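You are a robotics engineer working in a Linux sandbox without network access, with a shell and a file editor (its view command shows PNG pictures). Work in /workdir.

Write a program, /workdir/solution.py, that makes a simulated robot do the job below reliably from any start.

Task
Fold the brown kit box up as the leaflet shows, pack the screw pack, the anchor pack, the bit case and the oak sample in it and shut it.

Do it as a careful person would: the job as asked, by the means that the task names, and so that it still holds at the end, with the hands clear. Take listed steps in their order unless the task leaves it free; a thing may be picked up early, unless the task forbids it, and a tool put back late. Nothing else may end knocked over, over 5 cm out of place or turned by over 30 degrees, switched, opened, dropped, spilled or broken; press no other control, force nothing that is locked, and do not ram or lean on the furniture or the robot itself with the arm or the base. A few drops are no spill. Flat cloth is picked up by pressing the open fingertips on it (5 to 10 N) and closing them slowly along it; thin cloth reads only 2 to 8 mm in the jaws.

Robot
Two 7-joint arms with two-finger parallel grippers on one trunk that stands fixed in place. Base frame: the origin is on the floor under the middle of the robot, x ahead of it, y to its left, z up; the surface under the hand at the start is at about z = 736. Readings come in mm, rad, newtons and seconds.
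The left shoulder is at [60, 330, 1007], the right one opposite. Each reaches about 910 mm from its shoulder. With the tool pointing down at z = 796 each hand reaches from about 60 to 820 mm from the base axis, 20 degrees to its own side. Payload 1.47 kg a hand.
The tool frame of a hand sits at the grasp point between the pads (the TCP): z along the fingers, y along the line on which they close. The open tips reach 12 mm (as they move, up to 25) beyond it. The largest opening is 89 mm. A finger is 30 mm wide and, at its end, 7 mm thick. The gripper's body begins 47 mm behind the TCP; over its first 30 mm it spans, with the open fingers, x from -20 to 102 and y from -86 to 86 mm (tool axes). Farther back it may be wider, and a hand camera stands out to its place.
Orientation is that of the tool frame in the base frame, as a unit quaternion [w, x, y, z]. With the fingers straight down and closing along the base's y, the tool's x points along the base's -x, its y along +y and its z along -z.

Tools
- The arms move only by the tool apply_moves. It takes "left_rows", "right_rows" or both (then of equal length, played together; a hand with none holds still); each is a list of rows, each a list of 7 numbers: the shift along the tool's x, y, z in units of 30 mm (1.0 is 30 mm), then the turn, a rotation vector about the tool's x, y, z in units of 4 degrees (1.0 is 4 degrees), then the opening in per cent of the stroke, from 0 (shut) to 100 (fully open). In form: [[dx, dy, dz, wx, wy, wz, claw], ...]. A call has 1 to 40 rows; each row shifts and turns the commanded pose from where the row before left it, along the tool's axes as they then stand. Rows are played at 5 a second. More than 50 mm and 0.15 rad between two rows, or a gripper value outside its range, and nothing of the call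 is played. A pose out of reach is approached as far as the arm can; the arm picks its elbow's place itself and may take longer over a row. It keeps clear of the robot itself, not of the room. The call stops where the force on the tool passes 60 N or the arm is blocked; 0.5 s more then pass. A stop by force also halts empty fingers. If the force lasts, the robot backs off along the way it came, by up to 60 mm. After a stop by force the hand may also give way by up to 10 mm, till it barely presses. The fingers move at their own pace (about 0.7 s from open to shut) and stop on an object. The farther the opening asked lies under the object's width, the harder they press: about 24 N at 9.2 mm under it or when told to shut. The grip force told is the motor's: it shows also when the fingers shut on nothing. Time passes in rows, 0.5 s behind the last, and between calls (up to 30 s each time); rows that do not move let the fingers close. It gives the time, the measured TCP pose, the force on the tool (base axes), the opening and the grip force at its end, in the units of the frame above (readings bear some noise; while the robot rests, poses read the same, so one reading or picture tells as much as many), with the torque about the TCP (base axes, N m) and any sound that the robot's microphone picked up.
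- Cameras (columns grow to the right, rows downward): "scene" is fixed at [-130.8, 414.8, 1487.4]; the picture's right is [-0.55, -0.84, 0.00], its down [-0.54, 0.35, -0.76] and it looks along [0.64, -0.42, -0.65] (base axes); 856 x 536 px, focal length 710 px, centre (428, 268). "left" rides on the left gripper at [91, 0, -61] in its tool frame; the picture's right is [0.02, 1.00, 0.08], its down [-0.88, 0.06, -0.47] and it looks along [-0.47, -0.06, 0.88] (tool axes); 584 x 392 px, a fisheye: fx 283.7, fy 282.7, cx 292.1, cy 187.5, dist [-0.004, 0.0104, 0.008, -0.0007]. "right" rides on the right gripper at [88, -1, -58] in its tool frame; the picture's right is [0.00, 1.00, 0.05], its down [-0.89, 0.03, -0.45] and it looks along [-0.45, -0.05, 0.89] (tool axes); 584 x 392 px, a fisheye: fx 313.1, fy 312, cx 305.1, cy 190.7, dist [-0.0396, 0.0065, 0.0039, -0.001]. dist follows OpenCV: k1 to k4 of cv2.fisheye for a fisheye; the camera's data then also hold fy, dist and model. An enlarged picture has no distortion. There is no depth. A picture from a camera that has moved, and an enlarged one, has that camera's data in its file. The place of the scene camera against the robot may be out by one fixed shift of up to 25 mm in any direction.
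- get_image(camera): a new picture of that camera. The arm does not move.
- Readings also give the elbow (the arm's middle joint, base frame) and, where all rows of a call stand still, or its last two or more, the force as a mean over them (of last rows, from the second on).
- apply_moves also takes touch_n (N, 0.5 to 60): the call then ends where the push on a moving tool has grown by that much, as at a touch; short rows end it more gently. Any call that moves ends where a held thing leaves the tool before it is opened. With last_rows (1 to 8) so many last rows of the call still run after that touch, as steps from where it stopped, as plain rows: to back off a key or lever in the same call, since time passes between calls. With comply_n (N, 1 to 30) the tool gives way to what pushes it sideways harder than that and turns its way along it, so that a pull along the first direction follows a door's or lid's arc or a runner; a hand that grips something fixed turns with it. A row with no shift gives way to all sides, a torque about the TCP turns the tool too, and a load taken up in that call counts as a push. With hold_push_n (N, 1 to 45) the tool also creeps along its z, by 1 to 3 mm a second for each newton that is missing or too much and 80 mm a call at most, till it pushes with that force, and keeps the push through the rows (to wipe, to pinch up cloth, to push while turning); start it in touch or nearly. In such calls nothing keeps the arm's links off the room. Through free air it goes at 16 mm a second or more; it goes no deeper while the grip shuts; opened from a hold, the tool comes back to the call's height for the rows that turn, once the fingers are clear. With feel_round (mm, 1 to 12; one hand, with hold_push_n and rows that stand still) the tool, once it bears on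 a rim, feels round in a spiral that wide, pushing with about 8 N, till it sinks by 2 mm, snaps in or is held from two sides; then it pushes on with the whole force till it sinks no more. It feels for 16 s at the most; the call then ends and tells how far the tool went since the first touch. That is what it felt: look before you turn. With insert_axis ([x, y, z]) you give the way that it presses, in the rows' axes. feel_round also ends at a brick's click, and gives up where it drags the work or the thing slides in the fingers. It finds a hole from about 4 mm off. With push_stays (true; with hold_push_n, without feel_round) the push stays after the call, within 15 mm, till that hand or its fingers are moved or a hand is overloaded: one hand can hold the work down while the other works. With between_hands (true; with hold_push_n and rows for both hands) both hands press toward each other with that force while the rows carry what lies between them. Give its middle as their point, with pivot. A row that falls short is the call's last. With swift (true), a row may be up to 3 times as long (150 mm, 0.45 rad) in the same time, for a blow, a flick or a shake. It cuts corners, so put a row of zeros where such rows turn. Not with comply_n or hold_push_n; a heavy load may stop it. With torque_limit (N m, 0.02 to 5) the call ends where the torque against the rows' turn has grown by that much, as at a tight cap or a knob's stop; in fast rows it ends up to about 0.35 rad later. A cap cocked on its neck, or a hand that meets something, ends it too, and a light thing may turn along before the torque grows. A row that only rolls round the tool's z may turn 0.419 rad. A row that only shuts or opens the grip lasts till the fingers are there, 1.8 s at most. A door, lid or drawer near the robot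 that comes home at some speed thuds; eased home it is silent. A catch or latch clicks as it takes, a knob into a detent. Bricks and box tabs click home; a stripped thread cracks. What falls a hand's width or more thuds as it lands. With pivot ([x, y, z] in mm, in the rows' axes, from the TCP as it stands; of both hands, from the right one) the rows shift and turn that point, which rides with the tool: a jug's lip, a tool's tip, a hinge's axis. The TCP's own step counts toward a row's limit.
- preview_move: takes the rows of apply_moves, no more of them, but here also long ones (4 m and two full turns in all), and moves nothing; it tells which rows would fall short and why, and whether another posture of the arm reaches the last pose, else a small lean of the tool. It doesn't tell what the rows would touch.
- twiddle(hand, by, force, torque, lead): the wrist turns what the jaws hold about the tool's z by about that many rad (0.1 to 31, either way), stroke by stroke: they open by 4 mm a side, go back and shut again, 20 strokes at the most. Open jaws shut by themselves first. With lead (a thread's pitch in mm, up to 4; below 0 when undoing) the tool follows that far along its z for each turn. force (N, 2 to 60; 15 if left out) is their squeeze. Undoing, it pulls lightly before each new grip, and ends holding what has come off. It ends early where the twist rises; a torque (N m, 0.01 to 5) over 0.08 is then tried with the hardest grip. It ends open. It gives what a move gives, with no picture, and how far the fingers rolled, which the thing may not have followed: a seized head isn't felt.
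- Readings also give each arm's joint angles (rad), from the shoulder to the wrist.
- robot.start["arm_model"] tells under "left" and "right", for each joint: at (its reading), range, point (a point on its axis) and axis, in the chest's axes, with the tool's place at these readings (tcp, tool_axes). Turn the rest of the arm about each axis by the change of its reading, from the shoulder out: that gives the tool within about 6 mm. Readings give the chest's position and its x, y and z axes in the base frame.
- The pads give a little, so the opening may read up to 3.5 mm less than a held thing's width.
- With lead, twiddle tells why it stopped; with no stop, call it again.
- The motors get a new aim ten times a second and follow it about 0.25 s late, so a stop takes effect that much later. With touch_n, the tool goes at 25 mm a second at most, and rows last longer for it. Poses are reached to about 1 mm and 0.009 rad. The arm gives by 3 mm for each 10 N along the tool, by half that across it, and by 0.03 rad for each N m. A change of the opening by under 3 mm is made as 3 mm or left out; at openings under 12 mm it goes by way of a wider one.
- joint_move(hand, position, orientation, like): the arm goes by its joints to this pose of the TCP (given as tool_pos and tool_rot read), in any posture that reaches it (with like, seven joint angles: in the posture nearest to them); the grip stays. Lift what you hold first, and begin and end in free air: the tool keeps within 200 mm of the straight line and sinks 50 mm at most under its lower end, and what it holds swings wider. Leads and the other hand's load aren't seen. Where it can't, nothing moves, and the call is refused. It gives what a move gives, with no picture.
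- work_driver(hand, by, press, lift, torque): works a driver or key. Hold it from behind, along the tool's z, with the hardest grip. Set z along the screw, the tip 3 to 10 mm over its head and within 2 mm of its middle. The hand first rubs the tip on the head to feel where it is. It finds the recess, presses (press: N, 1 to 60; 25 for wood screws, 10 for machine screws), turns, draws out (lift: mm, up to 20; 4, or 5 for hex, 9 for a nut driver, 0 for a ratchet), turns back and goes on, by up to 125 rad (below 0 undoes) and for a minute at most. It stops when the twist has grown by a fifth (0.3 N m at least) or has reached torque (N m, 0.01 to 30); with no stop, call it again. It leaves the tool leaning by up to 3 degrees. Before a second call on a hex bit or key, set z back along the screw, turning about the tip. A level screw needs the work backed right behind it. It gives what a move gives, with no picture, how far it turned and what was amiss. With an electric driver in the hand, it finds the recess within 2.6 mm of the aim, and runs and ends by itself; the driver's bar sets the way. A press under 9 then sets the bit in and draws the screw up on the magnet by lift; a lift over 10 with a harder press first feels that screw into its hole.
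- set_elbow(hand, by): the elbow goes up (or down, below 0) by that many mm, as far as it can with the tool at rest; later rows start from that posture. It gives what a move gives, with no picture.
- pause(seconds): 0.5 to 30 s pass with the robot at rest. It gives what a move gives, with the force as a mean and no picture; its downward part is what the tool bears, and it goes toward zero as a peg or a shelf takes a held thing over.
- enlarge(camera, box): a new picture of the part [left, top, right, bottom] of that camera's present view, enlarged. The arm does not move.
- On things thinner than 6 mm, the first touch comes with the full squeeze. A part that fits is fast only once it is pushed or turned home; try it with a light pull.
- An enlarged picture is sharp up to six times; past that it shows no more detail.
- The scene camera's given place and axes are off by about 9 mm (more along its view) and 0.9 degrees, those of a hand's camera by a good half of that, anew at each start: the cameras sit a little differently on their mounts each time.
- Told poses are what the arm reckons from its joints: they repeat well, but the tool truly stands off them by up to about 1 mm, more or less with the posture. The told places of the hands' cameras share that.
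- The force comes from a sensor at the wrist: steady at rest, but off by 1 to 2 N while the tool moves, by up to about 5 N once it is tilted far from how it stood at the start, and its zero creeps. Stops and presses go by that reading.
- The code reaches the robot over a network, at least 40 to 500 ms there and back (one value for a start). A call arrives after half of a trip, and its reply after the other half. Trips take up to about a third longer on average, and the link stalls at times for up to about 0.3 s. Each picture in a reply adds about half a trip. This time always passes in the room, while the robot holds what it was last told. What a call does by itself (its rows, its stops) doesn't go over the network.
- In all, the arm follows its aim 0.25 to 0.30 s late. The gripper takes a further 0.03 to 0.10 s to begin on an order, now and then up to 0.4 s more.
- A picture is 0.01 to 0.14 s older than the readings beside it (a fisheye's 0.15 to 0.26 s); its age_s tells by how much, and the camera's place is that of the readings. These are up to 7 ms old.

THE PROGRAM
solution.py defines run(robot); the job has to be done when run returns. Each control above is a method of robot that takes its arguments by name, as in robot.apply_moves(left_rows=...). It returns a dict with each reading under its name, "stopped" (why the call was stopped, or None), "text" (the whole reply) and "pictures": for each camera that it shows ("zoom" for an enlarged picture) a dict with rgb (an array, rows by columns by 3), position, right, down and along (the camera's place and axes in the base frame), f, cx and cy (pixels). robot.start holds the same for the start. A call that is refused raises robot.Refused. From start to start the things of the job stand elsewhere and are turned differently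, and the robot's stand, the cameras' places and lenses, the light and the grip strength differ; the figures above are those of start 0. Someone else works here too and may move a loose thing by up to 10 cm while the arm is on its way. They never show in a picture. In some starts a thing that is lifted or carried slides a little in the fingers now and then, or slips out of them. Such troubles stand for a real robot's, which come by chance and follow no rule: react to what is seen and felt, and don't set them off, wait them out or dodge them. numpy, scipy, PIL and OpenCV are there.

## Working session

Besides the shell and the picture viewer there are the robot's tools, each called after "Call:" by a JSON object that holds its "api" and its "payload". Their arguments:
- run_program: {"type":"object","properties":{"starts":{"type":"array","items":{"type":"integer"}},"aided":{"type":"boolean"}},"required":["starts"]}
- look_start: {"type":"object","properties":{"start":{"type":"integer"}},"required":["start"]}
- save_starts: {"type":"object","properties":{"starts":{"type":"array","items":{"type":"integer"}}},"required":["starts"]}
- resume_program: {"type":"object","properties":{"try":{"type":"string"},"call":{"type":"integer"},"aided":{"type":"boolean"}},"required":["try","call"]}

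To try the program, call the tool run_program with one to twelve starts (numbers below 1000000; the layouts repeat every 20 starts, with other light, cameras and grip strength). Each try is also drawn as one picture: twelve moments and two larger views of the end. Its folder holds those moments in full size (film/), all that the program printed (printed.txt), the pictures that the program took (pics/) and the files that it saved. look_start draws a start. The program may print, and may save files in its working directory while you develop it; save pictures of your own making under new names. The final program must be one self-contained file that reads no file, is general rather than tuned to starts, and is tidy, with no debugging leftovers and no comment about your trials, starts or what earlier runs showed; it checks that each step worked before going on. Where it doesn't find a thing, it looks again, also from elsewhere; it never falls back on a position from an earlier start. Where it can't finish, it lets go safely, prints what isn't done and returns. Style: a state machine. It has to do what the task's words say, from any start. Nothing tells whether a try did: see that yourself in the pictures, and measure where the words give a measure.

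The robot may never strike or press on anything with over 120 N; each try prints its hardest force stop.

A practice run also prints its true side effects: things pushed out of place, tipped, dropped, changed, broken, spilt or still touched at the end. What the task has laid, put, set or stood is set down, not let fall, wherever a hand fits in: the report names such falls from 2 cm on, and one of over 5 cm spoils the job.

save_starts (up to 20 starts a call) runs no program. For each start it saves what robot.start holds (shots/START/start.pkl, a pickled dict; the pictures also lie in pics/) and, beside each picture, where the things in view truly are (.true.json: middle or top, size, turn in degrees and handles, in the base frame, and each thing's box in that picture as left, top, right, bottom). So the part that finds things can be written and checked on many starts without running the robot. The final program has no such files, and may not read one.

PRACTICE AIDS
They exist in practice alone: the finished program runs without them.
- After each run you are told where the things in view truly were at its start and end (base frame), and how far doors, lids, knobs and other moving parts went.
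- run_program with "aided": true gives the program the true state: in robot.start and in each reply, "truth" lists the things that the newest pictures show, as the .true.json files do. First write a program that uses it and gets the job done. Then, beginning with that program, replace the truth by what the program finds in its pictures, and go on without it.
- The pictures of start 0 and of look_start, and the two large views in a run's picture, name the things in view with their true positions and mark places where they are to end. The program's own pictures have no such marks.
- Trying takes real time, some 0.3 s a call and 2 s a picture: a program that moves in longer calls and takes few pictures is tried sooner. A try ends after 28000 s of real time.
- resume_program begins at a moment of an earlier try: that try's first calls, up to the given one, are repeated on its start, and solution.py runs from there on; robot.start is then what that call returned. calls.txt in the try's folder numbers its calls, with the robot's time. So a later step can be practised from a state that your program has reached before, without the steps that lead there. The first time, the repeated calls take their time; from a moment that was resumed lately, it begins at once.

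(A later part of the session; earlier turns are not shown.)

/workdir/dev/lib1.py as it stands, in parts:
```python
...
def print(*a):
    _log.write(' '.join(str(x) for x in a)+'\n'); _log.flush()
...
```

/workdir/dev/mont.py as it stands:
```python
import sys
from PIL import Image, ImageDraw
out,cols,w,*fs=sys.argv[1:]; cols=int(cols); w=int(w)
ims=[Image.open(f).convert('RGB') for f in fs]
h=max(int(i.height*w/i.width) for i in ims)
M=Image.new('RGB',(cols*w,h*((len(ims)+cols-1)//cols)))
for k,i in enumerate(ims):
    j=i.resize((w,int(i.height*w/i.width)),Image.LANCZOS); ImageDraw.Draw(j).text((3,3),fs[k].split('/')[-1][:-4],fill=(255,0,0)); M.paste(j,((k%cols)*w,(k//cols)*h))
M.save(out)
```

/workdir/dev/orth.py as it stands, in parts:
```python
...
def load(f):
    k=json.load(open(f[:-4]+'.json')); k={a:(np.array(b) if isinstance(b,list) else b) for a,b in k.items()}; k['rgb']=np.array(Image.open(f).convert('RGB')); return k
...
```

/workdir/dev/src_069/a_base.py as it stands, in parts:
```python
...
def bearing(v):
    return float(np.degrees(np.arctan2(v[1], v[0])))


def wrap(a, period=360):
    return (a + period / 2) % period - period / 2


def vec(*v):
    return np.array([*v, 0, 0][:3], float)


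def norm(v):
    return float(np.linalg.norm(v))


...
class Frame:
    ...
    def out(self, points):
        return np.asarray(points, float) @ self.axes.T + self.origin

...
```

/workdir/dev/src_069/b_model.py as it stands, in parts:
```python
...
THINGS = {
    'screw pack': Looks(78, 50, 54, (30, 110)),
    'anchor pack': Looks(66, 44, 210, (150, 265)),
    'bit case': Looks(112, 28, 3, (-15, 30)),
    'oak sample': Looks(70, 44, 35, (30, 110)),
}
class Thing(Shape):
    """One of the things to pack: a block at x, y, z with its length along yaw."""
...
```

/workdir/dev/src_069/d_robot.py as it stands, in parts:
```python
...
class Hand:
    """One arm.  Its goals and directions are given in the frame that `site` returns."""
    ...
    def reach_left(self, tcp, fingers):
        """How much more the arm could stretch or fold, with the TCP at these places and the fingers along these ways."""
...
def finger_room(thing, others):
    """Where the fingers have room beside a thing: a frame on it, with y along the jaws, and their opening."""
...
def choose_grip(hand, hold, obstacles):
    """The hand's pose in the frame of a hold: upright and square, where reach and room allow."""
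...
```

```bash
cd /workdir && sed -n '/== pack_oak/,/== shut_lid/p' runs/070_start267/log.txt | cut -c1-200; echo; sed -n '/== pack_oak/,/== shut_lid/p' runs/070_start264/log.txt | grep -v 'cruise\|set_elbow\|elbow' | cut -c1-170
```

```text
== pack_oak call 320 t 550 E[0 0 1]0 bw=39 fw=90 iw=89 lbe=89 lf=44 lfe=91 lid=0 llw=92 ls=88 rbe=89 rfe=91 rlw=92 rs=90 wt=90
321 cruise:11 B [0.4 259.5 250.5] f[0 0 0] w0 E[0 0 1]0 
322 cruise:11 F [90.5 -244.1 147.5] f[0 0 0] w89 E[0 0 1]0 
323 confirm:2 get_image E[0 0 1]0 
 seen oak 68x44 c0.8 e[-1 -1]0
324 pick:19 F [89.3 -244.6 63. ] f[0 0 0] w89 E[0 0 1]0 
325 confirm:2 get_image E[0 0 1]0 
 seen oak 68x44 c0.8 e[0 -1]0
326 pick:22 F [88.3 -244.2 33.5] f[0 0 0] w69 E[0 0 1]0 
327 pick:23 F [88.4 -245.3 11. ] f[0 0 0] w69 E[0 0 1]0 
328 pick:25 F [88.5 -245.3 6.1] f[0 0 0] w44 E[0 0 1]0 
329 pick:30 F [89.4 -244.3 56.7] f[0 0 -1] w44 E[0 0 1]0 oak[89 -243 60]74/0 
330 cruise:11 F [-0.3 0.4 145.6] f[0 0 0] w44 E[0 0 1]0 oak[0 2 149]89/0 
331 pack:11 get_image E[0 0 1]0 
332 pack:11 get_image E[0 0 1]0 
 fit share 0.67 sp 0.19 at [442.9 35.4 180.8] back=39 lid=0 flap=44 w+=91 w-=96
333 pack:16 F [-3. -16.5 75.8] f[0 0 0] w44 E[0 0 1]0 oak[-3 -16 79]-90/0 
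334 lower:5 F [-2.9 -16.3 36.7] f[0 0 0] w44 E[0 0 1]0 oak[-3 -15 40]89/0 
335 lower:7 F [-2.9 -17. 13.9] f[0 0 0] w44 E[0 0 1]0 oak[-3 -16 14]-90/1 REM stopped in row 8 (left hand): the force on the tool passed its limit at 60 N (the readings are from after the stop); the c
!! TROUBLE pack_oak a move was stopped (stopped in row 8 (left hand): the force on the tool passed its limit at 60 N (the readings are from after the stop); the commanded pose is now the measured one)
336 cruise:11 F [-11.9 -241.9 56.2] f[0 0 0] w44 E[0 0 1]0 oak[-12 -240 56]-90/0 
337 lower:5 F [-12.1 -243.1 34.3] f[0 0 -1] w44 E[0 0 1]0 oak[-12 -242 34]-90/0 
338 lower:7 F [-11.8 -241.9 9.8] f[0 0 0] w44 E[0 0 1]0 oak[-12 -240 10]-90/0 
339 lower:13 F [-12.6 -241.8 9.6] f[1 0 3] w44 E[0 0 1]0 
340 release:2 F [-12.6 -241.8 9.8] f[0 0 0] w52 E[0 0 1]0 
341 release:3 F [-11.9 -241.9 79. ] f[0 0 0] w52 E[0 0 1]0 
342 withdraw:10 F [-12.1 -242.1 130.7] f[0 0 0] w52 E[0 0 1]0 
343 withdraw:10 B [0. 259.7 250.7] f[0 0 0] w0 E[0 0 1]0 
== pack_oak call 343 t 586 E[0 0 1]0 bw=39 fw=90 iw=89 lbe=89 lf=44 lfe=91 lid=0 llw=92 ls=88 rbe=89 rfe=91 rlw=92 rs=90 wt=90
344 cruise:11 F [-12.3 -241.4 223.1] f[0 0 0] w52 E[0 0 1]0 
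345 cruise:11 F [-12.3 -242.1 222.5] f[0 0 0] w52 E[0 0 1]0 
346 cruise:11 F [-12.5 -241.8 222.4] f[0 0 0] w52 E[0 0 1]0 
347 cruise:11 F [-11.9 -241.9 147.3] f[0 0 0] w89 E[0 0 1]0 
348 confirm:2 get_image E[0 0 1]0 
 seen oak 69x44 c0.8 e[-1 0]1
349 pick:19 F [-13.2 -242.3 63. ] f[0 0 0] w89 E[0 0 1]0 
350 confirm:2 get_image E[0 0 1]0 
 seen oak 69x44 c0.9 e[0 0]0
351 pick:22 F [-12.7 -240.1 34.1] f[0 0 0] w70 E[0 0 1]0 
352 pick:23 F [-12.9 -241.1 11.2] f[0 0 0] w70 E[0 0 1]0 
353 pick:25 F [-12.9 -241.1 6. ] f[0 0 0] w44 E[0 0 1]0 
354 pick:30 F [-13.5 -240.4 56.1] f[1 0 -1] w44 E[0 0 1]0 oak[-14 -239 60]-90/1 
355 cruise:11 F [-10.5 -180.8 221.8] f[0 0 0] w44 E[0 0 1]0 oak[-10 -179 226]-46/1 
356 cruise:11 F [-6.8 -119.7 221.6] f[0 1 -1] w44 E[0 0 1]0 oak[-7 -119 226]-2/1 
357 cruise:11 F [-3. -60.4 221.8] f[0 0 0] w44 E[0 0 1]0 oak[-3 -60 226]44/1 
358 cruise:11 F [0.4 0.2 147. ] f[0 0 0] w44 E[0 0 1]0 oak[1 0 151]-90/1 
359 pack:11 get_image E[0 0 1]0 
360 pack:11 get_image E[0 0 1]0 
 fit share 0.69 sp 0.17 at [443. 35.3 180.8] back=38 lid=0 flap=44 w+=92 w-=96
361 pack:16 F [-2.9 -16.5 76.4] f[0 0 0] w44 E[0 0 1]0 oak[-3 -16 80]-90/1 
362 lower:5 F [-2.6 -15.8 35.6] f[0 1 0] w44 E[0 0 1]0 oak[-2 -16 40]-90/0 
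363 lower:7 F [-2.7 -16.7 13.8] f[0 0 1] w44 E[0 0 1]0 oak[-3 -17 18]-90/1 
364 lower:13 F [-3.1 -16.5 13.9] f[1 -1 3] w44 E[0 0 1]0 
365 release:2 F [-3.3 -16.5 14. ] f[0 0 0] w52 E[0 0 1]0 oak[-3 -16 13]-90/0 
366 release:3 F [-2.3 -16.7 83.9] f[0 0 0] w52 E[0 0 1]0 
== shut_lid call 366 t 620 E[0 0 1]0 bw=39 fw=90 iw=89 lbe=89 lf=44 lfe=91 lid=0 llw=92 ls=88 rbe=89 rfe=91 rlw=92 rs=90 wt=90

== pack_oak call 320 t 661 E[0 2 -2]-0 bw=39 fw=90 iw=92 lbe=89 lf=43 lfe=89 lid=0 llw=93 ls=90 rbe=91 rfe=90 rlw=89 rs=88 wt=89
322 look_with_both:4 B [-1.1 429.9 241.5] f[0 0 0] w0 F [-5.6 -159.6 241.5] f[-1 0 0] w0 E[0 2 -2]-0 
323 look_with_both:4 B [-1.7 457.4 239.6] f[0 0 0] w0 F [-7.6 -141.8 240.2] f[-1 0 0] w0 E[0 2 -2]-0 
324 look_with_both:5 get_image E[0 2 -2]-0 
325 look_with_both:5 get_image E[0 2 -2]-0 
 seen 
330 look_with_both:4 B [-99.9 553.3 240.6] f[0 0 0] w0 el-98 F [-106.2 -268.6 240.3] f[-1 0 0] w0 el-63 E[0 2 -2]-0 
334 look_with_both:4 B [-111.7 589.9 240.3] f[0 0 0] w0 el-57 F [-118.9 -269.8 240.2] f[-1 0 0] w0 E[0 2 -2]-0 
335 look_with_both:5 get_image E[0 2 -2]-0 
336 look_with_both:5 get_image E[0 2 -2]-0 
 seen 
341 look_with_both:4 B [-113.7 346.6 239.7] f[0 0 0] w0 el88 F [-115.3 -71.4 240.8] f[-1 0 0] w0 el87 E[0 2 -2]-0 
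344 look_with_both:4 B [-132.8 360.8 239.4] f[0 0 0] w0 el50 F [-135.1 -40.4 239.1] f[-1 0 0] w0 el83 E[0 2 -2]-0 
346 look_with_both:5 get_image E[0 2 -2]-0 
347 look_with_both:5 get_image E[0 2 -2]-0 
 seen 
352 look_with_both:4 B [40.3 360.5 240.6] f[0 0 0] w0 F [37.6 -92.2 240.6] f[-1 0 0] w0 E[0 2 -2]-0 
353 look_with_both:4 B [46. 376.6 239.9] f[0 0 0] w0 F [43.2 -63.4 240.1] f[-1 0 0] w0 E[0 2 -2]-0 
354 look_with_both:5 get_image E[0 2 -2]-0 
355 look_with_both:5 get_image E[0 2 -2]-0 
 seen 
!! TROUBLE pack_oak the oak sample was not found
356 withdraw:10 B [46. 376.6 239.9] f[0 0 0] w0 E[0 2 -2]-0 
357 withdraw:10 F [43.2 -63.4 240.2] f[-1 0 0] w0 E[0 2 -2]-0 
== pack_oak call 357 t 730 E[0 2 -2]-0 bw=39 fw=90 iw=92 lbe=89 lf=43 lfe=89 lid=0 llw=93 ls=90 rbe=91 rfe=90 rlw=89 rs=88 wt=89
362 look_with_both:4 B [-1.9 430. 241.5] f[0 0 0] w0 F [-6. -159.6 240.7] f[-1 0 0] w0 E[0 2 -2]-0 
363 look_with_both:4 B [-3. 458.1 240.5] f[0 0 0] w0 F [-7.6 -141.4 240.2] f[-1 0 0] w0 E[0 2 -2]-0 
364 look_with_both:5 get_image E[0 2 -2]-0 
365 look_with_both:5 get_image E[0 2 -2]-0 
 seen 
370 look_with_both:4 B [-99. 553.7 238.8] f[0 0 1] w0 el-95 F [-106.1 -269. 240.2] f[-2 0 0] w0 el-88 E[0 2 -2]-0 
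374 look_with_both:4 B [-110.9 590. 238.8] f[0 0 0] w0 F [-119.1 -270.2 240. ] f[-1 0 0] w0 el-79 E[0 2 -2]-0 
376 look_with_both:5 get_image E[0 2 -2]-0 
377 look_with_both:5 get_image E[0 2 -2]-0 
 seen 
382 look_with_both:4 B [-114.8 345.7 240.6] f[0 0 0] w0 el102 F [-116.8 -72.4 240.1] f[-1 0 0] w0 el86 E[0 2 -2]-0 
387 look_with_both:4 B [-134.3 359.1 239.8] f[0 0 0] w0 el45 F [-136.5 -40.4 239.2] f[-1 0 0] w0 el80 E[0 2 -2]-0 
389 look_with_both:5 get_image E[0 2 -2]-0 
390 look_with_both:5 get_image E[0 2 -2]-0 
 seen 
395 look_with_both:4 B [39.9 361.8 241.5] f[0 0 0] w0 F [37.2 -90.2 241.5] f[-1 0 0] w0 E[0 2 -2]-0 
396 look_with_both:4 B [46.7 378.6 240. ] f[0 0 0] w0 F [44.2 -61.3 240.4] f[-2 0 0] w0 E[0 2 -2]-0 
397 look_with_both:5 get_image E[0 2 -2]-0 
398 look_with_both:5 get_image E[0 2 -2]-0 
 seen oak 70x44 c0.5 e[2 -1]-3
403 confirm:2 get_image E[0 2 -2]-0 
 seen oak 70x44 c0.9 e[3 2]0
404 pick:19 B [334. 320.6 54.8] f[1 0 0] w89 E[0 2 -2]-0 
405 confirm:2 get_image E[0 2 -2]-0 
 seen oak 69x44 c1.0 e[2 2]-1
406 pick:22 B [353.2 320.6 32. ] f[0 0 1] w70 E[0 2 -2]-0 
407 pick:23 B [367.8 321.8 15.8] f[0 -1 1] w70 E[0 2 -2]-0 
408 pick:25 B [371.5 322.2 12.7] f[1 0 3] w44 E[0 2 -2]-0 
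409 pick:30 B [338.3 319.9 48.5] f[0 0 0] w44 E[0 2 -2]-0 oak[340 321 43]5/1 
412 lower:5 B [194.8 385.8 38.9] f[0 0 0] w44 el54 E[0 2 -2]-0 oak[197 387 34]5/0 
413 lower:7 B [195.5 383.8 12.8] f[0 0 0] w44 el71 E[0 2 -2]-0 oak[198 385 8]5/0 
414 lower:13 B [195. 384.1 12.6] f[1 0 3] w44 el73 E[0 2 -2]-0 
415 release:2 B [194.2 384.1 11.5] f[0 0 0] w52 el69 E[0 2 -2]-0 
416 release:3 B [148.5 380.7 65.2] f[0 0 0] w52 el65 E[0 2 -2]-0 
418 confirm:2 get_image E[0 2 -2]-0 
 seen oak 72x44 c0.9 e[-2 2]-1
419 pick:19 B [198.9 382.6 62.8] f[0 0 0] w89 E[0 2 -2]-0 
420 confirm:2 get_image E[0 2 -2]-0 
 seen oak 68x43 c0.8 e[0 2]0
421 pick:22 B [197. 383.8 33.7] f[0 0 1] w70 E[0 2 -2]-0 
422 pick:23 B [197.8 383. 11.5] f[0 0 1] w70 E[0 2 -2]-0 
423 pick:25 B [197.5 383.2 6.2] f[0 0 0] w44 E[0 2 -2]-0 
424 pick:30 B [196.7 383.2 56.6] f[0 0 0] w44 E[0 2 -2]-0 oak[197 384 58]5/0 
427 pack:11 get_image E[0 2 -2]-0 
428 pack:11 get_image E[0 2 -2]-0 
 fit share 0.66 sp 0.17 at [516.5 -108.4 0.6] back=38 lid=3 flap=42 w+=93 w-=100
429 pack:16 B [-3.5 -14.1 78.7] f[0 0 0] w44 E[-1 1 -2]-1 oak[-3 -14 80]-90/0 
430 lower:5 B [-4.5 -14.3 36.7] f[0 0 0] w44 E[-1 1 -2]-1 oak[-4 -14 38]-90/0 
431 lower:7 B [-3.9 -14.9 12.3] f[0 0 1] w44 E[-1 1 -2]-1 oak[-3 -15 13]-90/0 
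432 lower:13 B [-4.1 -14.7 12.3] f[-1 1 3] w44 E[-1 1 -2]-1 
433 release:2 B [-4.1 -14.4 12.6] f[1 0 3] w52 E[-1 1 -2]-1 oak[-3 -15 10]-90/0 
434 release:3 B [-4.7 -14.3 81.3] f[0 0 0] w52 E[-1 1 -2]-1 
== shut_lid call 434 t 872 E[-1 1 -2]-1 bw=39 fw=90 iw=92 lbe=89 lf=43 lfe=89 lid=0 llw=93 ls=90 rbe=91 rfe=90 rlw=89 rs=88 wt=89
```

```bash
cd /workdir && grep -B14 -A12 '!! TROUBLE' runs/070_start260/log.txt | cut -c1-170; echo;  grep -B10 -A8 '!! TROUBLE' runs/070_start263/log.txt | cut -c1-170
```

```text
333 cruise:11 F [-78.9 -115. 222.9] f[0 0 0] w55 E[0 -2 -1]-0 
334 cruise:11 F [-98.7 -212.6 222.4] f[0 0 0] w55 E[0 -2 -1]-0 
335 cruise:11 F [-104.3 -244.6 146.5] f[0 0 1] w89 E[0 -2 -1]-0 
336 confirm:2 get_image E[0 -2 -1]-0 
 seen bit 109x28 c0.9 e[1 -1]0
337 pick:19 F [-104.7 -245.5 62.8] f[0 0 1] w89 E[0 -2 -1]-0 
338 confirm:2 get_image E[0 -2 -1]-0 
 seen bit 110x28 c0.9 e[1 -1]0
339 pick:22 F [-104.4 -244.8 30.5] f[0 0 0] w53 E[0 -2 -1]-0 
340 pick:23 F [-104.7 -244.6 7.3] f[1 0 0] w53 E[0 -2 -1]-0 
341 pick:25 F [-104.9 -245. 4.5] f[0 0 1] w27 E[0 -2 -1]-0 
342 pick:30 F [-104.7 -244.7 56.5] f[0 0 0] w0 E[0 -2 -1]-0 bit[-105 -246 9]-23/0 
343 pick:30 F [-104.8 -244.7 55.4] f[0 0 1] w0 E[0 -2 -1]-0 
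344 cruise:11 F [-0.3 -0.2 145. ] f[0 0 1] w0 E[0 -2 -1]-0 
!! TROUBLE pack_bit the bit case slipped from the fingers
345 withdraw:10 F [-0.4 -0.2 145.2] f[0 0 1] w0 E[0 -2 -1]-0 
346 withdraw:10 B [-0.1 257.6 250. ] f[0 -1 0] w0 E[0 -2 -1]-0 
== pack_bit call 346 t 677 E[0 -2 -1]-0 bw=37 fw=90 iw=91 lbe=89 lf=44 lfe=91 lid=0 llw=93 ls=89 rbe=89 rfe=89 rlw=94 rs=90 wt=87
347 cruise:11 F [0.4 -259.9 249.9] f[0 0 0] w0 E[0 -2 -1]-0 
348 look_with_both:4 F [-55.3 -282.4 241. ] f[1 0 0] w0 B [-44.5 306.7 241.2] f[1 -1 -1] w0 E[0 -2 -1]-0 
349 look_with_both:4 F [-64.8 -285.3 239.9] f[1 0 0] w0 B [-51.8 314.9 239.4] f[1 -1 -1] w0 E[0 -2 -1]-0 
350 look_with_both:5 get_image E[0 -2 -1]-0 
351 look_with_both:5 get_image E[0 -2 -1]-0 
 seen oak 70x44 c0.9 e[0 0]-1; bit 108x28 c0.9 e[-1 0]-1
352 cruise:11 B [-13.9 278. 246.2] f[0 0 0] w0 E[0 -2 -1]-0 
353 cruise:11 B [-0.8 260.4 249.8] f[0 0 0] w0 E[0 -2 -1]-0 
354 cruise:11 F [-104.1 -245.4 148. ] f[0 0 0] w89 E[0 -2 -1]-0 

 seen scr 81x48 c0.9 e[-1 2]1; bit 114x28 c0.7 e[-1 -2]0; oak 71x45 c0.6 e[-266 1058]23
292 pick:22 B [-225.1 410.9 36. ] f[1 0 0] w78 el-47 E[0 0 0]1 
293 pick:23 B [-224.6 410.2 13.7] f[1 0 0] w78 el-48 E[0 0 0]1 
294 pick:25 B [-224.7 411.1 7.6] f[1 0 0] w52 el-48 E[0 0 0]1 scr[-225 411 9]56/0 
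295 pick:30 B [-224.1 409.8 55.4] f[0 0 0] w11 el-45 E[0 0 0]1 
296 pick:30 B [-225.1 411.1 55.2] f[1 0 0] w0 el-45 E[0 0 0]1 
297 cruise:11 B [-121.8 287.9 221.5] f[1 0 0] w0 E[0 0 0]1 
298 cruise:11 B [-69.5 164. 221.3] f[1 0 0] w0 E[0 0 0]1 
299 cruise:11 B [-17.7 41.3 222. ] f[1 0 0] w0 E[0 0 0]1 
300 cruise:11 B [0.3 0.5 146.8] f[0 0 0] w0 E[0 0 0]1 
!! TROUBLE pack_screw the screw pack slipped from the fingers
301 withdraw:10 F [-0.3 -260.3 249.9] f[-1 0 0] w0 E[0 0 0]1 
302 withdraw:10 B [0.3 0.4 147. ] f[0 0 0] w0 E[0 0 0]1 
== pack_screw call 302 t 540 E[0 0 0]1 bw=37 fw=89 iw=90 lbe=89 lf=44 lfe=90 lid=0 llw=90 ls=89 rbe=88 rfe=89 rlw=90 rs=90 wt=89
303 cruise:11 B [-0.3 258.8 250.7] f[1 0 0] w0 E[0 0 0]1 
304 look_with_both:4 F [-24.2 -265.5 241.4] f[0 1 0] w0 B [-20.4 323.7 241. ] f[1 0 0] w0 E[0 0 0]1 
305 look_with_both:4 F [-27.6 -266.3 240.1] f[0 1 0] w0 B [-23.4 333.8 240.6] f[1 0 0] w0 E[0 0 0]1 
306 look_with_both:5 get_image E[0 0 0]1 
307 look_with_both:5 get_image E[0 0 0]1 
```

```bash
cd /workdir && grep -n 'seen\|^==' runs/070_start263/log.txt | cut -c1-170 | tail -32; grep -h 'seen' runs/070_start264/log.txt | head -2; ls runs/070_start264/pics | head -40; cat dev/t6.py; cat dev/ds.py | head -40
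```

```text
56:== fold_near_side call 47 t 96 E[-1 0 0]1 lbe=-2 lfe=-2 ls=78
96:== fold_back_ears call 83 t 160 E[0 0 0]0 lbe=-2 lfe=-2 ls=78 rs=77
131:== fold_front_ears call 114 t 218 E[0 0 0]1 lbe=89 lfe=-2 ls=74 rbe=88 rs=74
154:== crease_inner_wall call 134 t 251 E[-1 1 0]0 lbe=89 lfe=76 ls=76 rbe=88 rfe=76 rs=74
185:== roll_front_wall call 163 t 305 E[0 0 0]-0 fw=46 iw=0 lbe=89 lfe=76 ls=74 rbe=88 rfe=76 rs=74 wt=45
229:== lock_tabs call 205 t 364 E[0 0 0]-0 fw=89 iw=102 lbe=89 lfe=90 ls=89 rbe=88 rfe=89 rs=90 wt=77
234:== raise_back_wall call 209 t 370 E[0 0 0]-0 fw=89 iw=88 lbe=89 lfe=90 ls=89 rbe=88 rfe=89 rs=90 wt=91
259:== fold_wings call 232 t 413 E[0 1 0]1 fw=89 iw=90 lbe=89 lf=0 lfe=90 lid=4 ls=89 rbe=88 rfe=89 rs=90 wt=91
277:== fold_flap call 249 t 451 E[-1 4 0]-0 bw=53 fw=89 iw=90 lbe=89 lf=0 lfe=90 lid=4 llw=90 ls=89 rbe=88 rfe=89 rlw=90 rs=90 wt=89
299:== pack_screw call 269 t 482 E[0 0 0]1 bw=53 fw=89 iw=90 lbe=89 lf=44 lfe=90 lid=0 llw=90 ls=89 rbe=88 rfe=89 rlw=90 rs=90 wt=89
305: seen scr 82x52 c0.9 e[0 -2]0
308: seen scr 81x52 c1.0 e[0 -1]0
322: seen bit 113x27 c0.7 e[-3 0]1; scr 81x52 c0.9 e[-1 0]0
325: seen scr 81x48 c0.9 e[-1 2]1; bit 114x28 c0.7 e[-1 -2]0; oak 71x45 c0.6 e[-266 1058]23
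338:== pack_screw call 302 t 540 E[0 0 0]1 bw=37 fw=89 iw=90 lbe=89 lf=44 lfe=90 lid=0 llw=90 ls=89 rbe=88 rfe=89 rlw=90 rs=90 wt=89
344: seen bit 114x28 c0.9 e[-1 -2]1; anc 70x42 c0.6 e[-1 0]1; oak 70x43 c0.8 e[-1 -1]1
357: seen oak 70x44 c0.9 e[0 0]1; anc 69x42 c0.8 e[-1 -1]1
373: seen bit 113x27 c0.8 e[1 -18]-2; anc 69x43 c0.8 e[-1 1]1; oak 70x43 c0.8 e[-1 0]1
382: seen oak 70x43 c0.7 e[-1 0]-1; bit 114x28 c0.7 e[0 -3]0; anc 69x44 c0.7 e[-1 2]-2; scr 82x52 c0.9 e[1 0]1
388: seen scr 80x48 c0.9 e[-1 2]0; bit 113x27 c0.7 e[-2 0]1
391: seen scr 80x48 c0.9 e[-1 2]0; bit 114x28 c0.6 e[-1 -2]0; oak 68x46 c0.6 e[-241 1067]21
409:== pack_anchor call 365 t 639 E[0 0 0]1 bw=37 fw=89 iw=90 lbe=89 lf=44 lfe=90 lid=0 llw=90 ls=89 rbe=88 rfe=89 rlw=90 rs=90 wt=89
414: seen anc 69x45 c0.8 e[0 1]0; oak 70x43 c0.8 e[0 1]1
417: seen anc 69x45 c0.8 e[0 1]0; oak 66x44 c0.8 e[-2 2]1
434:== pack_bit call 386 t 674 E[1 0 0]-0 bw=37 fw=89 iw=90 lbe=89 lf=44 lfe=90 lid=0 llw=90 ls=89 rbe=88 rfe=89 rlw=90 rs=90 wt=89
439: seen bit 116x28 c0.9 e[-3 0]0
442: seen bit 113x28 c0.9 e[-2 0]1
457:== pack_oak call 405 t 706 E[0 0 0]1 bw=37 fw=89 iw=90 lbe=89 lf=44 lfe=90 lid=0 llw=90 ls=89 rbe=88 rfe=89 rlw=90 rs=90 wt=89
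461: seen oak 72x44 c0.9 e[-3 -1]0
464: seen oak 69x44 c0.8 e[-1 -1]1
480:== shut_lid call 424 t 735 E[0 0 0]1 bw=37 fw=89 iw=90 lbe=89 lf=44 lfe=90 lid=0 llw=90 ls=89 rbe=88 rfe=89 rlw=90 rs=90 wt=89
520:== END call 461 t 787 E[-2 -1 0]0 bw=86 fw=89 iw=90 lbe=89 lf=85 lfe=90 lid=94 llw=88 ls=89 rbe=90 rfe=89 rlw=88 rs=90 wt=89
 seen anc 68x42 c0.8 e[0 3]1; scr 78x50 c0.8 e[-1 0]1; bit 110x28 c0.8 e[3 0]0
 seen scr 78x50 c0.9 e[-1 0]0; anc 68x43 c0.8 e[0 3]3
000_left.json
000_left.png
000_right.json
000_right.png
000_scene.json
000_scene.png
007_left.json
007_left.png
008_right.json
008_right.png
011_left.json
011_left.png
012_right.json
012_right.png
016_left.json
016_left.png
017_right.json
017_right.png
021_left.json
021_left.png
022_right.json
022_right.png
041_left.json
041_left.png
043_right.json
043_right.png
050_left.json
050_left.png
052_right.json
052_right.png
070_left.json
070_left.png
072_right.json
072_right.png
081_left.json
081_left.png
083_right.json
083_right.png
100_left.json
100_left.png
exec(open('/workdir/dev/ds.py').read())
from multiprocessing import Pool
cv2.setNumThreads(0)
def one(d):
    R=run_records(d); miss=[];false=[];ok=Counter();err=[];sv=Counter()
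    for r in R:
        v=r.view
        for n in THINGS:
            T=[t for k,t in r.truth.items() if THINGS[k].tints==THINGS[n].tints]; F=spot_things(v,r.box,n)
            for f in F:
                if all(norm(f.frame.origin-t.frame.origin)>12 or abs(wrap(f['yaw']-t['yaw'],180))>10 for t in T): false.append(f"{r.tag[3:]}:{n[:3]}({f['x']:.0f},{f['y']:.0f})d{min([norm(f.frame.origin-t.frame.origin) for t in T]+[999]):.0f}c{f['clarity']:.2f}")
            for t in T:
                if t.name!=n: continue
                m=[f for f in F if norm(f.frame.origin-t.frame.origin)<12 and abs(wrap(f['yaw']-t['yaw'],180))<10]; c=v.cover(t.faces())>0
                if m:
                    ok[r.kind]+=1; sv[t.name[:3]]+=r.kind=='survey'; f=m[0]
                    err.append((r.tag,r.kind,n,*t.frame.into(f.frame.origin)[:2],wrap(f['yaw']-t['yaw'],180),f['length']-t['length'],f['width']-t['width'],f['clarity'],wrap(f['hue']),f['length'],f['width']))
                elif v.shows(v.project(t.rim()),8).all() and norm((t.frame.origin-v.frame.origin)[:2])<(v.frame.origin[2]-t['z']) and (v.light[c]>DARK).mean()>.9 and not v.cover(r.box.faces())[c].any(): miss.append(f'{r.tag[3:]}{r.kind[0]}:{t.name[:3]}')
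    return f"{d[-3:]} ok{sum(ok.values())} sv{[sv[n[:3]] for n in THINGS]} MISS {' '.join(miss)} FALSE {' '.join(false)}",err
E=[]
for l,e in Pool(2).imap(one,[d for d in DIRS if len(sys.argv)<2 or d[-3:] in sys.argv]): print(l[:200]); E+=e
pickle.dump(E,open('/workdir/dev/t6.pkl','wb'))
for k in ('survey','near','close'):
    for n in THINGS:
        a=np.array([e[3:] for e in E if e[1]==k and e[2]==n])
        if len(a): print(k,n[:3],len(a),'rms',np.sqrt((a[:,:5]**2).mean(0)),'max',abs(a[:,:5]).max(0),'clar',np.percentile(a[:,5],(0,10,50)),'hue',np.percentile(a[:,6],(0,10,50,90,100)).round())
"""data set of hand pictures with item truth: for rec in records(): rec.view, rec.box, rec.truth, rec.tag, rec.start, rec.kind"""
import sys,glob,pickle,json,time,os
from types import SimpleNamespace as NS
from PIL import Image
for f in sorted(glob.glob('/workdir/src/[abcd]_*.py')): exec(open(f).read())
np.set_printoptions(precision=2,suppress=True,linewidth=200)
def true_thing(n,t,z): return Thing(n,dict(x=t['centre'][0],y=t['centre'][1],z=z,yaw=t['yaw'],length=t['size'][0],width=t['size'][1]))
def run_records(d):
    s=d.split('start')[1]; fits=sorted(glob.glob(d+'/fit*.pkl'))
    g,o,_,V,T=pickle.load(open(fits[2],'rb')); box=Box(o); z=box['z']; M={v[0]:v[2] for v in V}
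    for f in fits[3:8]:
        for k,v in pickle.load(open(f,'rb'))[4].items(): T.setdefault(k,v)
    truth={n:true_thing(n,T[n],z) for n in THINGS if n in T}
    R=[NS(view=View(*v),box=box,truth=truth,tag=f'{s}s{i}',start=s,kind='survey') for i,v in enumerate(V)]
    if not os.path.exists(d+'/state_pack_screw.pkl'): return R
    box=Box(pickle.load(open(d+'/state_pack_screw.pkl','rb'))[1]); L=[]; st=None; now=dict(truth)
    for l in open(d+'/log.txt'):
        if l.startswith('=='): st=l.split()[1]
        elif 'get_image' in l: L.append((st,l.split()[1],l.split()[0],now))
        if st.startswith('pack') and l[0].isdigit() and l.split()[1] in('pick:35','pick:34','pick:36','pick:30'): now={k:v for k,v in now.items() if k[:3]!=st[5:8]}
        for m in re.finditer(r' (scr|anc|bit|oak)\[(-?\d+) (-?\d+) (-?\d+)\](-?\d+)',l):
            n=[k for k in THINGS if k[:3]==m[1]][0]; p=np.array([int(m[i]) for i in(2,3,4)])
            if n in truth and p[2]<12 and (abs(p[0])>115 or abs(p[1])>90):
                q=box.frame.out(p); now={**now,n:truth[n].changed(dict(x=q[0],y=q[1],yaw=int(m[5])+box['yaw']))}
                if 'get_image' in l: L[-1]=(*L[-1][:3],now)
    P=sorted(glob.glob(d+'/pics/*.png'))[-44:]
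    for p,(st,who,n,now) in zip(P[::-1],L[::-1]):
        if st.startswith('pack') and who.split(':')[0] in('pick','confirm','look_with_both'):
            c=p[:-4].split('_')[-1]; lens=json.load(open(p[:-3]+'json')); lens['rgb']=np.array(Image.open(p).convert('RGB'))
            v=View(c,lens,M[c])
            if all(norm(v.told.origin-r.view.told.origin)>15 or r.kind=='survey' for r in R):
                R.append(NS(view=v,box=box,truth=now,tag=f'{s}c{n}',start=s,kind={'pick:14':'near','pick:20':'close','confirm:2':'near'}.get(who,'search'),want=st[5:8]))
    return R
DIRS=sorted(glob.glob('/workdir/runs/062_*'))+[f'/workdir/runs/060_start{s}' for s in(203,204,209,215)]+sorted(glob.glob('/workdir/runs/064_*'))
```

```bash
cd /workdir && ls runs/070_start264/pics/*.png | tail -34 | tr '\n' ' '; ls runs/070_start263/pics/*.png | tail -44 | tr '\n' ' '
```

```text
runs/070_start264/pics/327_right.png runs/070_start264/pics/329_right.png runs/070_start264/pics/339_left.png runs/070_start264/pics/340_right.png runs/070_start264/pics/349_left.png runs/070_start264/pics/351_left.png runs/070_start264/pics/359_left.png runs/070_start264/pics/360_right.png runs/070_start264/pics/370_left.png runs/070_start264/pics/371_right.png runs/070_start264/pics/382_left.png runs/070_start264/pics/383_right.png runs/070_start264/pics/393_left.png runs/070_start264/pics/394_right.png runs/070_start264/pics/402_left.png runs/070_start264/pics/403_right.png runs/070_start264/pics/412_left.png runs/070_start264/pics/413_right.png runs/070_start264/pics/425_left.png runs/070_start264/pics/426_right.png runs/070_start264/pics/438_left.png runs/070_start264/pics/439_right.png runs/070_start264/pics/447_left.png runs/070_start264/pics/448_right.png runs/070_start264/pics/453_left.png runs/070_start264/pics/455_left.png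 runs/070_start264/pics/469_left.png runs/070_start264/pics/471_left.png runs/070_start264/pics/478_left.png runs/070_start264/pics/479_right.png runs/070_start264/pics/487_left.png runs/070_start264/pics/489_right.png runs/070_start264/pics/517_left.png runs/070_start264/pics/521_right.png runs/070_start263/pics/151_left.png runs/070_start263/pics/159_right.png runs/070_start263/pics/161_left.png runs/070_start263/pics/162_left.png runs/070_start263/pics/192_right.png runs/070_start263/pics/195_left.png runs/070_start263/pics/203_right.png runs/070_start263/pics/205_left.png runs/070_start263/pics/250_right.png runs/070_start263/pics/253_left.png runs/070_start263/pics/306_right.png runs/070_start263/pics/309_left.png runs/070_start263/pics/315_right.png runs/070_start263/pics/317_right.png runs/070_start263/pics/331_right.png runs/070_start263/pics/333_right.png runs/070_start263/pics/349_left.png runs/070_start263/pics/350_right.png runs/070_start263/pics/361_left.png runs/070_start263/pics/362_right.png runs/070_start263/pics/377_left.png runs/070_start263/pics/378_right.png runs/070_start263/pics/385_left.png runs/070_start263/pics/386_right.png runs/070_start263/pics/392_right.png runs/070_start263/pics/394_right.png runs/070_start263/pics/403_left.png runs/070_start263/pics/404_right.png runs/070_start263/pics/415_left.png runs/070_start263/pics/417_left.png runs/070_start263/pics/425_left.png runs/070_start263/pics/426_right.png runs/070_start263/pics/437_right.png runs/070_start263/pics/439_right.png runs/070_start263/pics/445_left.png runs/070_start263/pics/446_right.png runs/070_start263/pics/456_left.png runs/070_start263/pics/458_left.png runs/070_start263/pics/465_left.png runs/070_start263/pics/466_right.png runs/070_start263/pics/473_right.png runs/070_start263/pics/475_left.png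 runs/070_start263/pics/505_right.png runs/070_start263/pics/510_left.png 
```

```bash
cd /workdir && P=runs/070_start264/pics; Q=runs/070_start263/pics; python3 dev/mont.py /tmp/m.png 3 584 $P/370_left.png $P/402_left.png $P/447_left.png $Q/333_right.png $Q/350_right.png $Q/386_right.png
```

```text
(no output)
```

View /tmp/m.png

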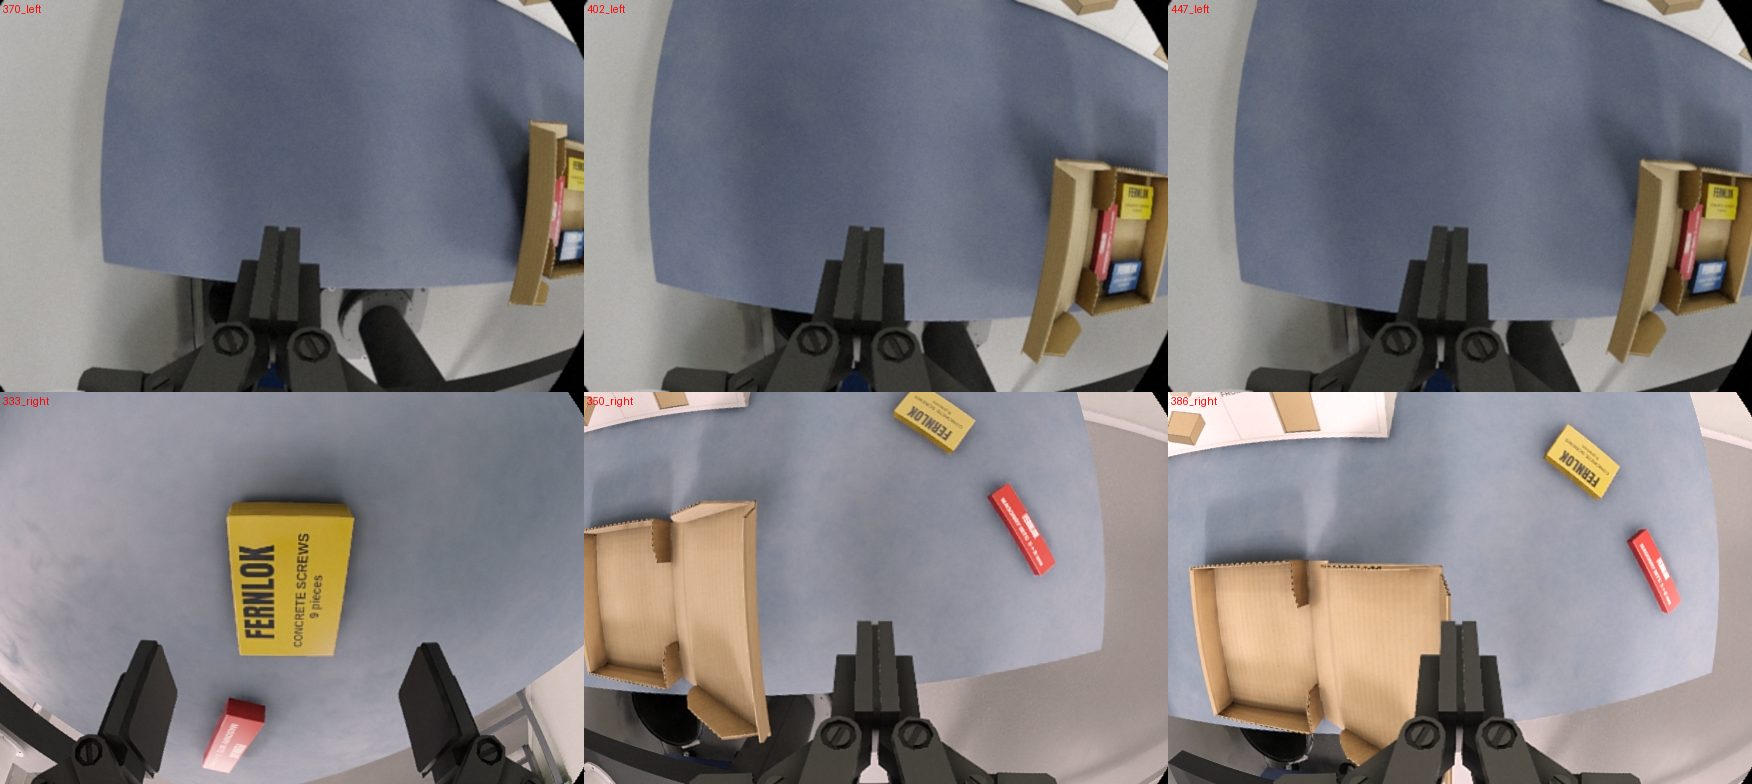

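```bash
cd /workdir && cat > dev/t13.py <<'E'
exec(open('/workdir/dev/ds.py').read())
L={}
for d in sorted(glob.glob('runs/069_*')+glob.glob('runs/070_*')):
    s=int(d.split('start')[1])%20; fits=sorted(glob.glob(d+'/fit*.pkl')); T={}
    for f in fits[2:]:
        for k,v in pickle.load(open(f,'rb'))[4].items(): T.setdefault(k,v)
        if all(n in T for n in [*THINGS,'leaflet']): break
    L[s]=T
pickle.dump(L,open('dev/layouts.pkl','wb'))
for s,T in sorted(L.items()):
    b=T['box']; o=f"{s:2d} box {b['centre'][0]:.0f} {b['centre'][1]:.0f} {b['yaw']%360:.0f} leaf {[round(x) for x in T.get('leaflet',{}).get('centre',[0,0])[:2]]} |"
    for n in THINGS:
        c=np.array(T[n]['centre']); a=c-vec(60,330*np.sign(c[1]),c[2]); o+=f" ({c[0]:.0f},{c[1]:.0f}) r{norm(a):.0f}/{abs(wrap(T[n]['yaw']-bearing(a),180)):.0f}"
    print(o,[k for k in T if k not in THINGS and 'now' not in T[k] and k not in('box','leaflet','inside')])
E
python3 dev/t13.py
```

```text
 0 box 477 32 141 leaf [813, 30] | (778,-273) r720/55 (453,421) r403/6 (550,312) r490/15 (588,-276) r531/15 []
 1 box 535 29 192 leaf [856, -70] | (786,353) r726/30 (709,-367) r650/63 (467,385) r411/79 (549,-371) r491/44 []
 2 box 498 156 193 leaf [864, 50] | (618,-263) r562/89 (641,471) r598/16 (451,-201) r412/10 (553,408) r499/18 []
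 3 box 486 91 192 leaf [851, 103] | (857,-294) r798/67 (483,365) r424/40 (579,-437) r530/49 (514,510) r488/2 []
 4 box 631 -71 3 leaf [917, -119] | (603,-355) r544/0 (503,-345) r443/80 (512,363) r453/62 (887,219) r834/12 []
 5 box 469 -77 25 leaf [809, -92] | (498,-368) r440/82 (392,409) r341/84 (636,-404) r581/57 (581,394) r525/41 []
 6 box 442 105 156 leaf [788, 102] | (453,-406) r400/76 (479,351) r420/17 (378,-266) r324/16 (591,391) r534/16 []
 7 box 412 17 186 leaf [0, 0] | (368,461) r335/45 (508,-349) r448/50 (779,-264) r722/24 (351,278) r296/85 []
 8 box 464 27 180 leaf [829, -150] | (437,307) r378/29 (544,-363) r485/69 (624,-342) r564/82 (663,338) r603/83 []
 9 box 612 43 171 leaf [907, 39] | (568,-360) r509/74 (488,306) r429/54 (734,-392) r677/9 (679,296) r620/72 []
10 box 510 31 175 leaf [845, 40] | (511,-420) r460/31 (487,-346) r427/79 (463,323) r403/63 (744,393) r687/24 []
11 box 419 63 161 leaf [741, 27] | (346,-322) r286/40 (547,476) r508/42 (476,-296) r417/25 (425,338) r365/12 []
12 box 437 38 207 leaf [0, 0] | (438,-348) r378/24 (322,370) r265/60 (649,-270) r592/79 (413,350) r354/89 []
13 box 493 67 186 leaf [854, 67] | (482,463) r442/44 (396,-290) r338/85 (557,-358) r498/85 (589,476) r549/79 []
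14 box 508 134 207 leaf [0, 0] | (526,-232) r476/7 (606,598) r608/7 (612,-270) r555/77 (389,486) r364/3 []
15 box 496 125 191 leaf [822, 93] | (578,429) r527/55 (559,605) r570/27 (356,-214) r318/67 (529,-341) r469/2 []
16 box 414 149 174 leaf [739, 119] | (674,-204) r627/54 (637,389) r580/31 (465,-331) r405/6 (522,517) r498/89 []
17 box 430 271 189 leaf [775, 231] | (633,-189) r590/45 (365,520) r359/19 (411,-159) r390/8 (646,513) r614/39 []
18 box 536 81 162 leaf [919, 138] | (611,435) r561/87 (577,-334) r517/53 (733,-324) r673/9 (753,338) r693/71 []
19 box 410 167 169 leaf [758, 128] | (589,433) r539/80 (465,-294) r407/90 (363,-195) r332/51 (589,560) r577/67 []
```

```bash
cd /workdir && cat > dev/t14.py <<'E'
exec(open('/workdir/dev/ds.py').read())
h=Hand.__new__(Hand); h.shoulder=vec(60,330,1007)
for n in THINGS:
    print(n)
    for r in (240,280,700,740,780,820,850,880):
        o=[]
        for yaw in range(0,91,10):
            t=Thing(n,dict(x=60+r,y=330,z=742,yaw=yaw,length=THINGS[n][0]*1.04,width=THINGS[n][1]*1.04))
            hold,op=finger_room(t,[]); st=choose_grip(h,t.frame*hold,np.zeros((1,3))); p=t.frame*hold*st
            o.append(f"{min(h.reach_left(p.out(-Z*b),p.axes[:,2]) for b in(0,130)):4.0f}/{np.degrees(np.arccos(-p.axes[2,2])):2.0f}")
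        print(r,' '.join(o))
E
python3 dev/t14.py
```

```text
screw pack
240   60/ 0   60/ 0   60/ 0   60/ 0   60/ 0   60/ 0   60/ 0   60/ 0   60/ 0   60/ 0
280  100/ 0  100/ 0  100/ 0  100/ 0  100/ 0  100/ 0  100/ 0  100/ 0  100/ 0  100/ 0
700    9/ 0    9/ 0    9/ 0    9/ 0    9/ 0    9/ 0    9/ 0    9/ 0    9/ 0    9/ 0
740   52/15   51/15   48/15   43/15   36/15   27/15   17/15   16/25   19/25   25/25
780   51/25   49/25   44/25   36/25   25/25   26/33   30/33   17/40   16/33   -2/40
820   37/33   35/33   29/33   18/33   18/40   22/40   27/40    8/40  -15/40  -41/40
850   24/40   22/40   16/40   17/40   19/40   11/40   -3/40  -21/40  -44/40  -70/40
880   -5/40   -6/40   -7/40   -6/40  -10/40  -19/40  -33/40  -51/40  -74/40 -100/40
anchor pack
240   60/ 0   60/ 0   60/ 0   60/ 0   60/ 0   60/ 0   60/ 0   60/ 0   60/ 0   60/ 0
280  100/ 0  100/ 0  100/ 0  100/ 0  100/ 0  100/ 0  100/ 0  100/ 0  100/ 0  100/ 0
700    9/ 0    9/ 0    9/ 0    9/ 0    9/ 0    9/ 0    9/ 0    9/ 0    9/ 0    9/ 0
740   52/15   51/15   48/15   43/15   36/15   27/15   17/15   16/25   19/25   25/25
780   51/25   49/25   44/25   36/25   25/25   26/33   30/33   17/40   16/33   -2/40
820   37/33   35/33   29/33   18/33   18/40   22/40   27/40    8/40  -15/40  -41/40
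850   24/40   22/40   16/40   17/40   19/40   11/40   -3/40  -21/40  -44/40  -70/40
880   -5/40   -6/40   -7/40   -6/40  -10/40  -19/40  -33/40  -51/40  -74/40 -100/40
bit case
240   60/ 0   60/ 0   60/ 0   60/ 0   60/ 0   60/ 0   60/ 0   60/ 0   60/ 0   60/ 0
280  100/ 0  100/ 0  100/ 0  100/ 0  100/ 0  100/ 0  100/ 0  100/ 0  100/ 0  100/ 0
700    9/ 0    9/ 0    9/ 0    9/ 0    9/ 0    9/ 0    9/ 0    9/ 0    9/ 0    9/ 0
740   52/15   51/15   48/15   43/15   36/15   27/15   17/15   16/25   19/25   25/25
780   51/25   49/25   44/25   36/25   25/25   26/33   30/33   17/40   16/33   -2/40
820   37/33   35/33   29/33   18/33   18/40   22/40   27/40    8/40  -15/40  -41/40
850   24/40   22/40   16/40   17/40   19/40   11/40   -3/40  -21/40  -44/40  -70/40
880   -5/40   -6/40   -7/40   -6/40  -10/40  -19/40  -33/40  -51/40  -74/40 -100/40
oak sample
240   60/ 0   60/ 0   60/ 0   60/ 0   60/ 0   60/ 0   60/ 0   60/ 0   60/ 0   60/ 0
280  100/ 0  100/ 0  100/ 0  100/ 0  100/ 0  100/ 0  100/ 0  100/ 0  100/ 0  100/ 0
700    9/ 0    9/ 0    9/ 0    9/ 0    9/ 0    9/ 0    9/ 0    9/ 0    9/ 0    9/ 0
740   52/15   51/15   48/15   43/15   36/15   27/15   17/15   16/25   19/25   25/25
780   51/25   49/25   44/25   36/25   25/25   26/33   30/33   17/40   16/33   -2/40
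820   37/33   35/33   29/33   18/33   18/40   22/40   27/40    8/40  -15/40  -41/40
850   24/40   22/40   16/40   17/40   19/40   11/40   -3/40  -21/40  -44/40  -70/40
880   -5/40   -6/40   -7/40   -6/40  -10/40  -19/40  -33/40  -51/40  -74/40 -100/40
```

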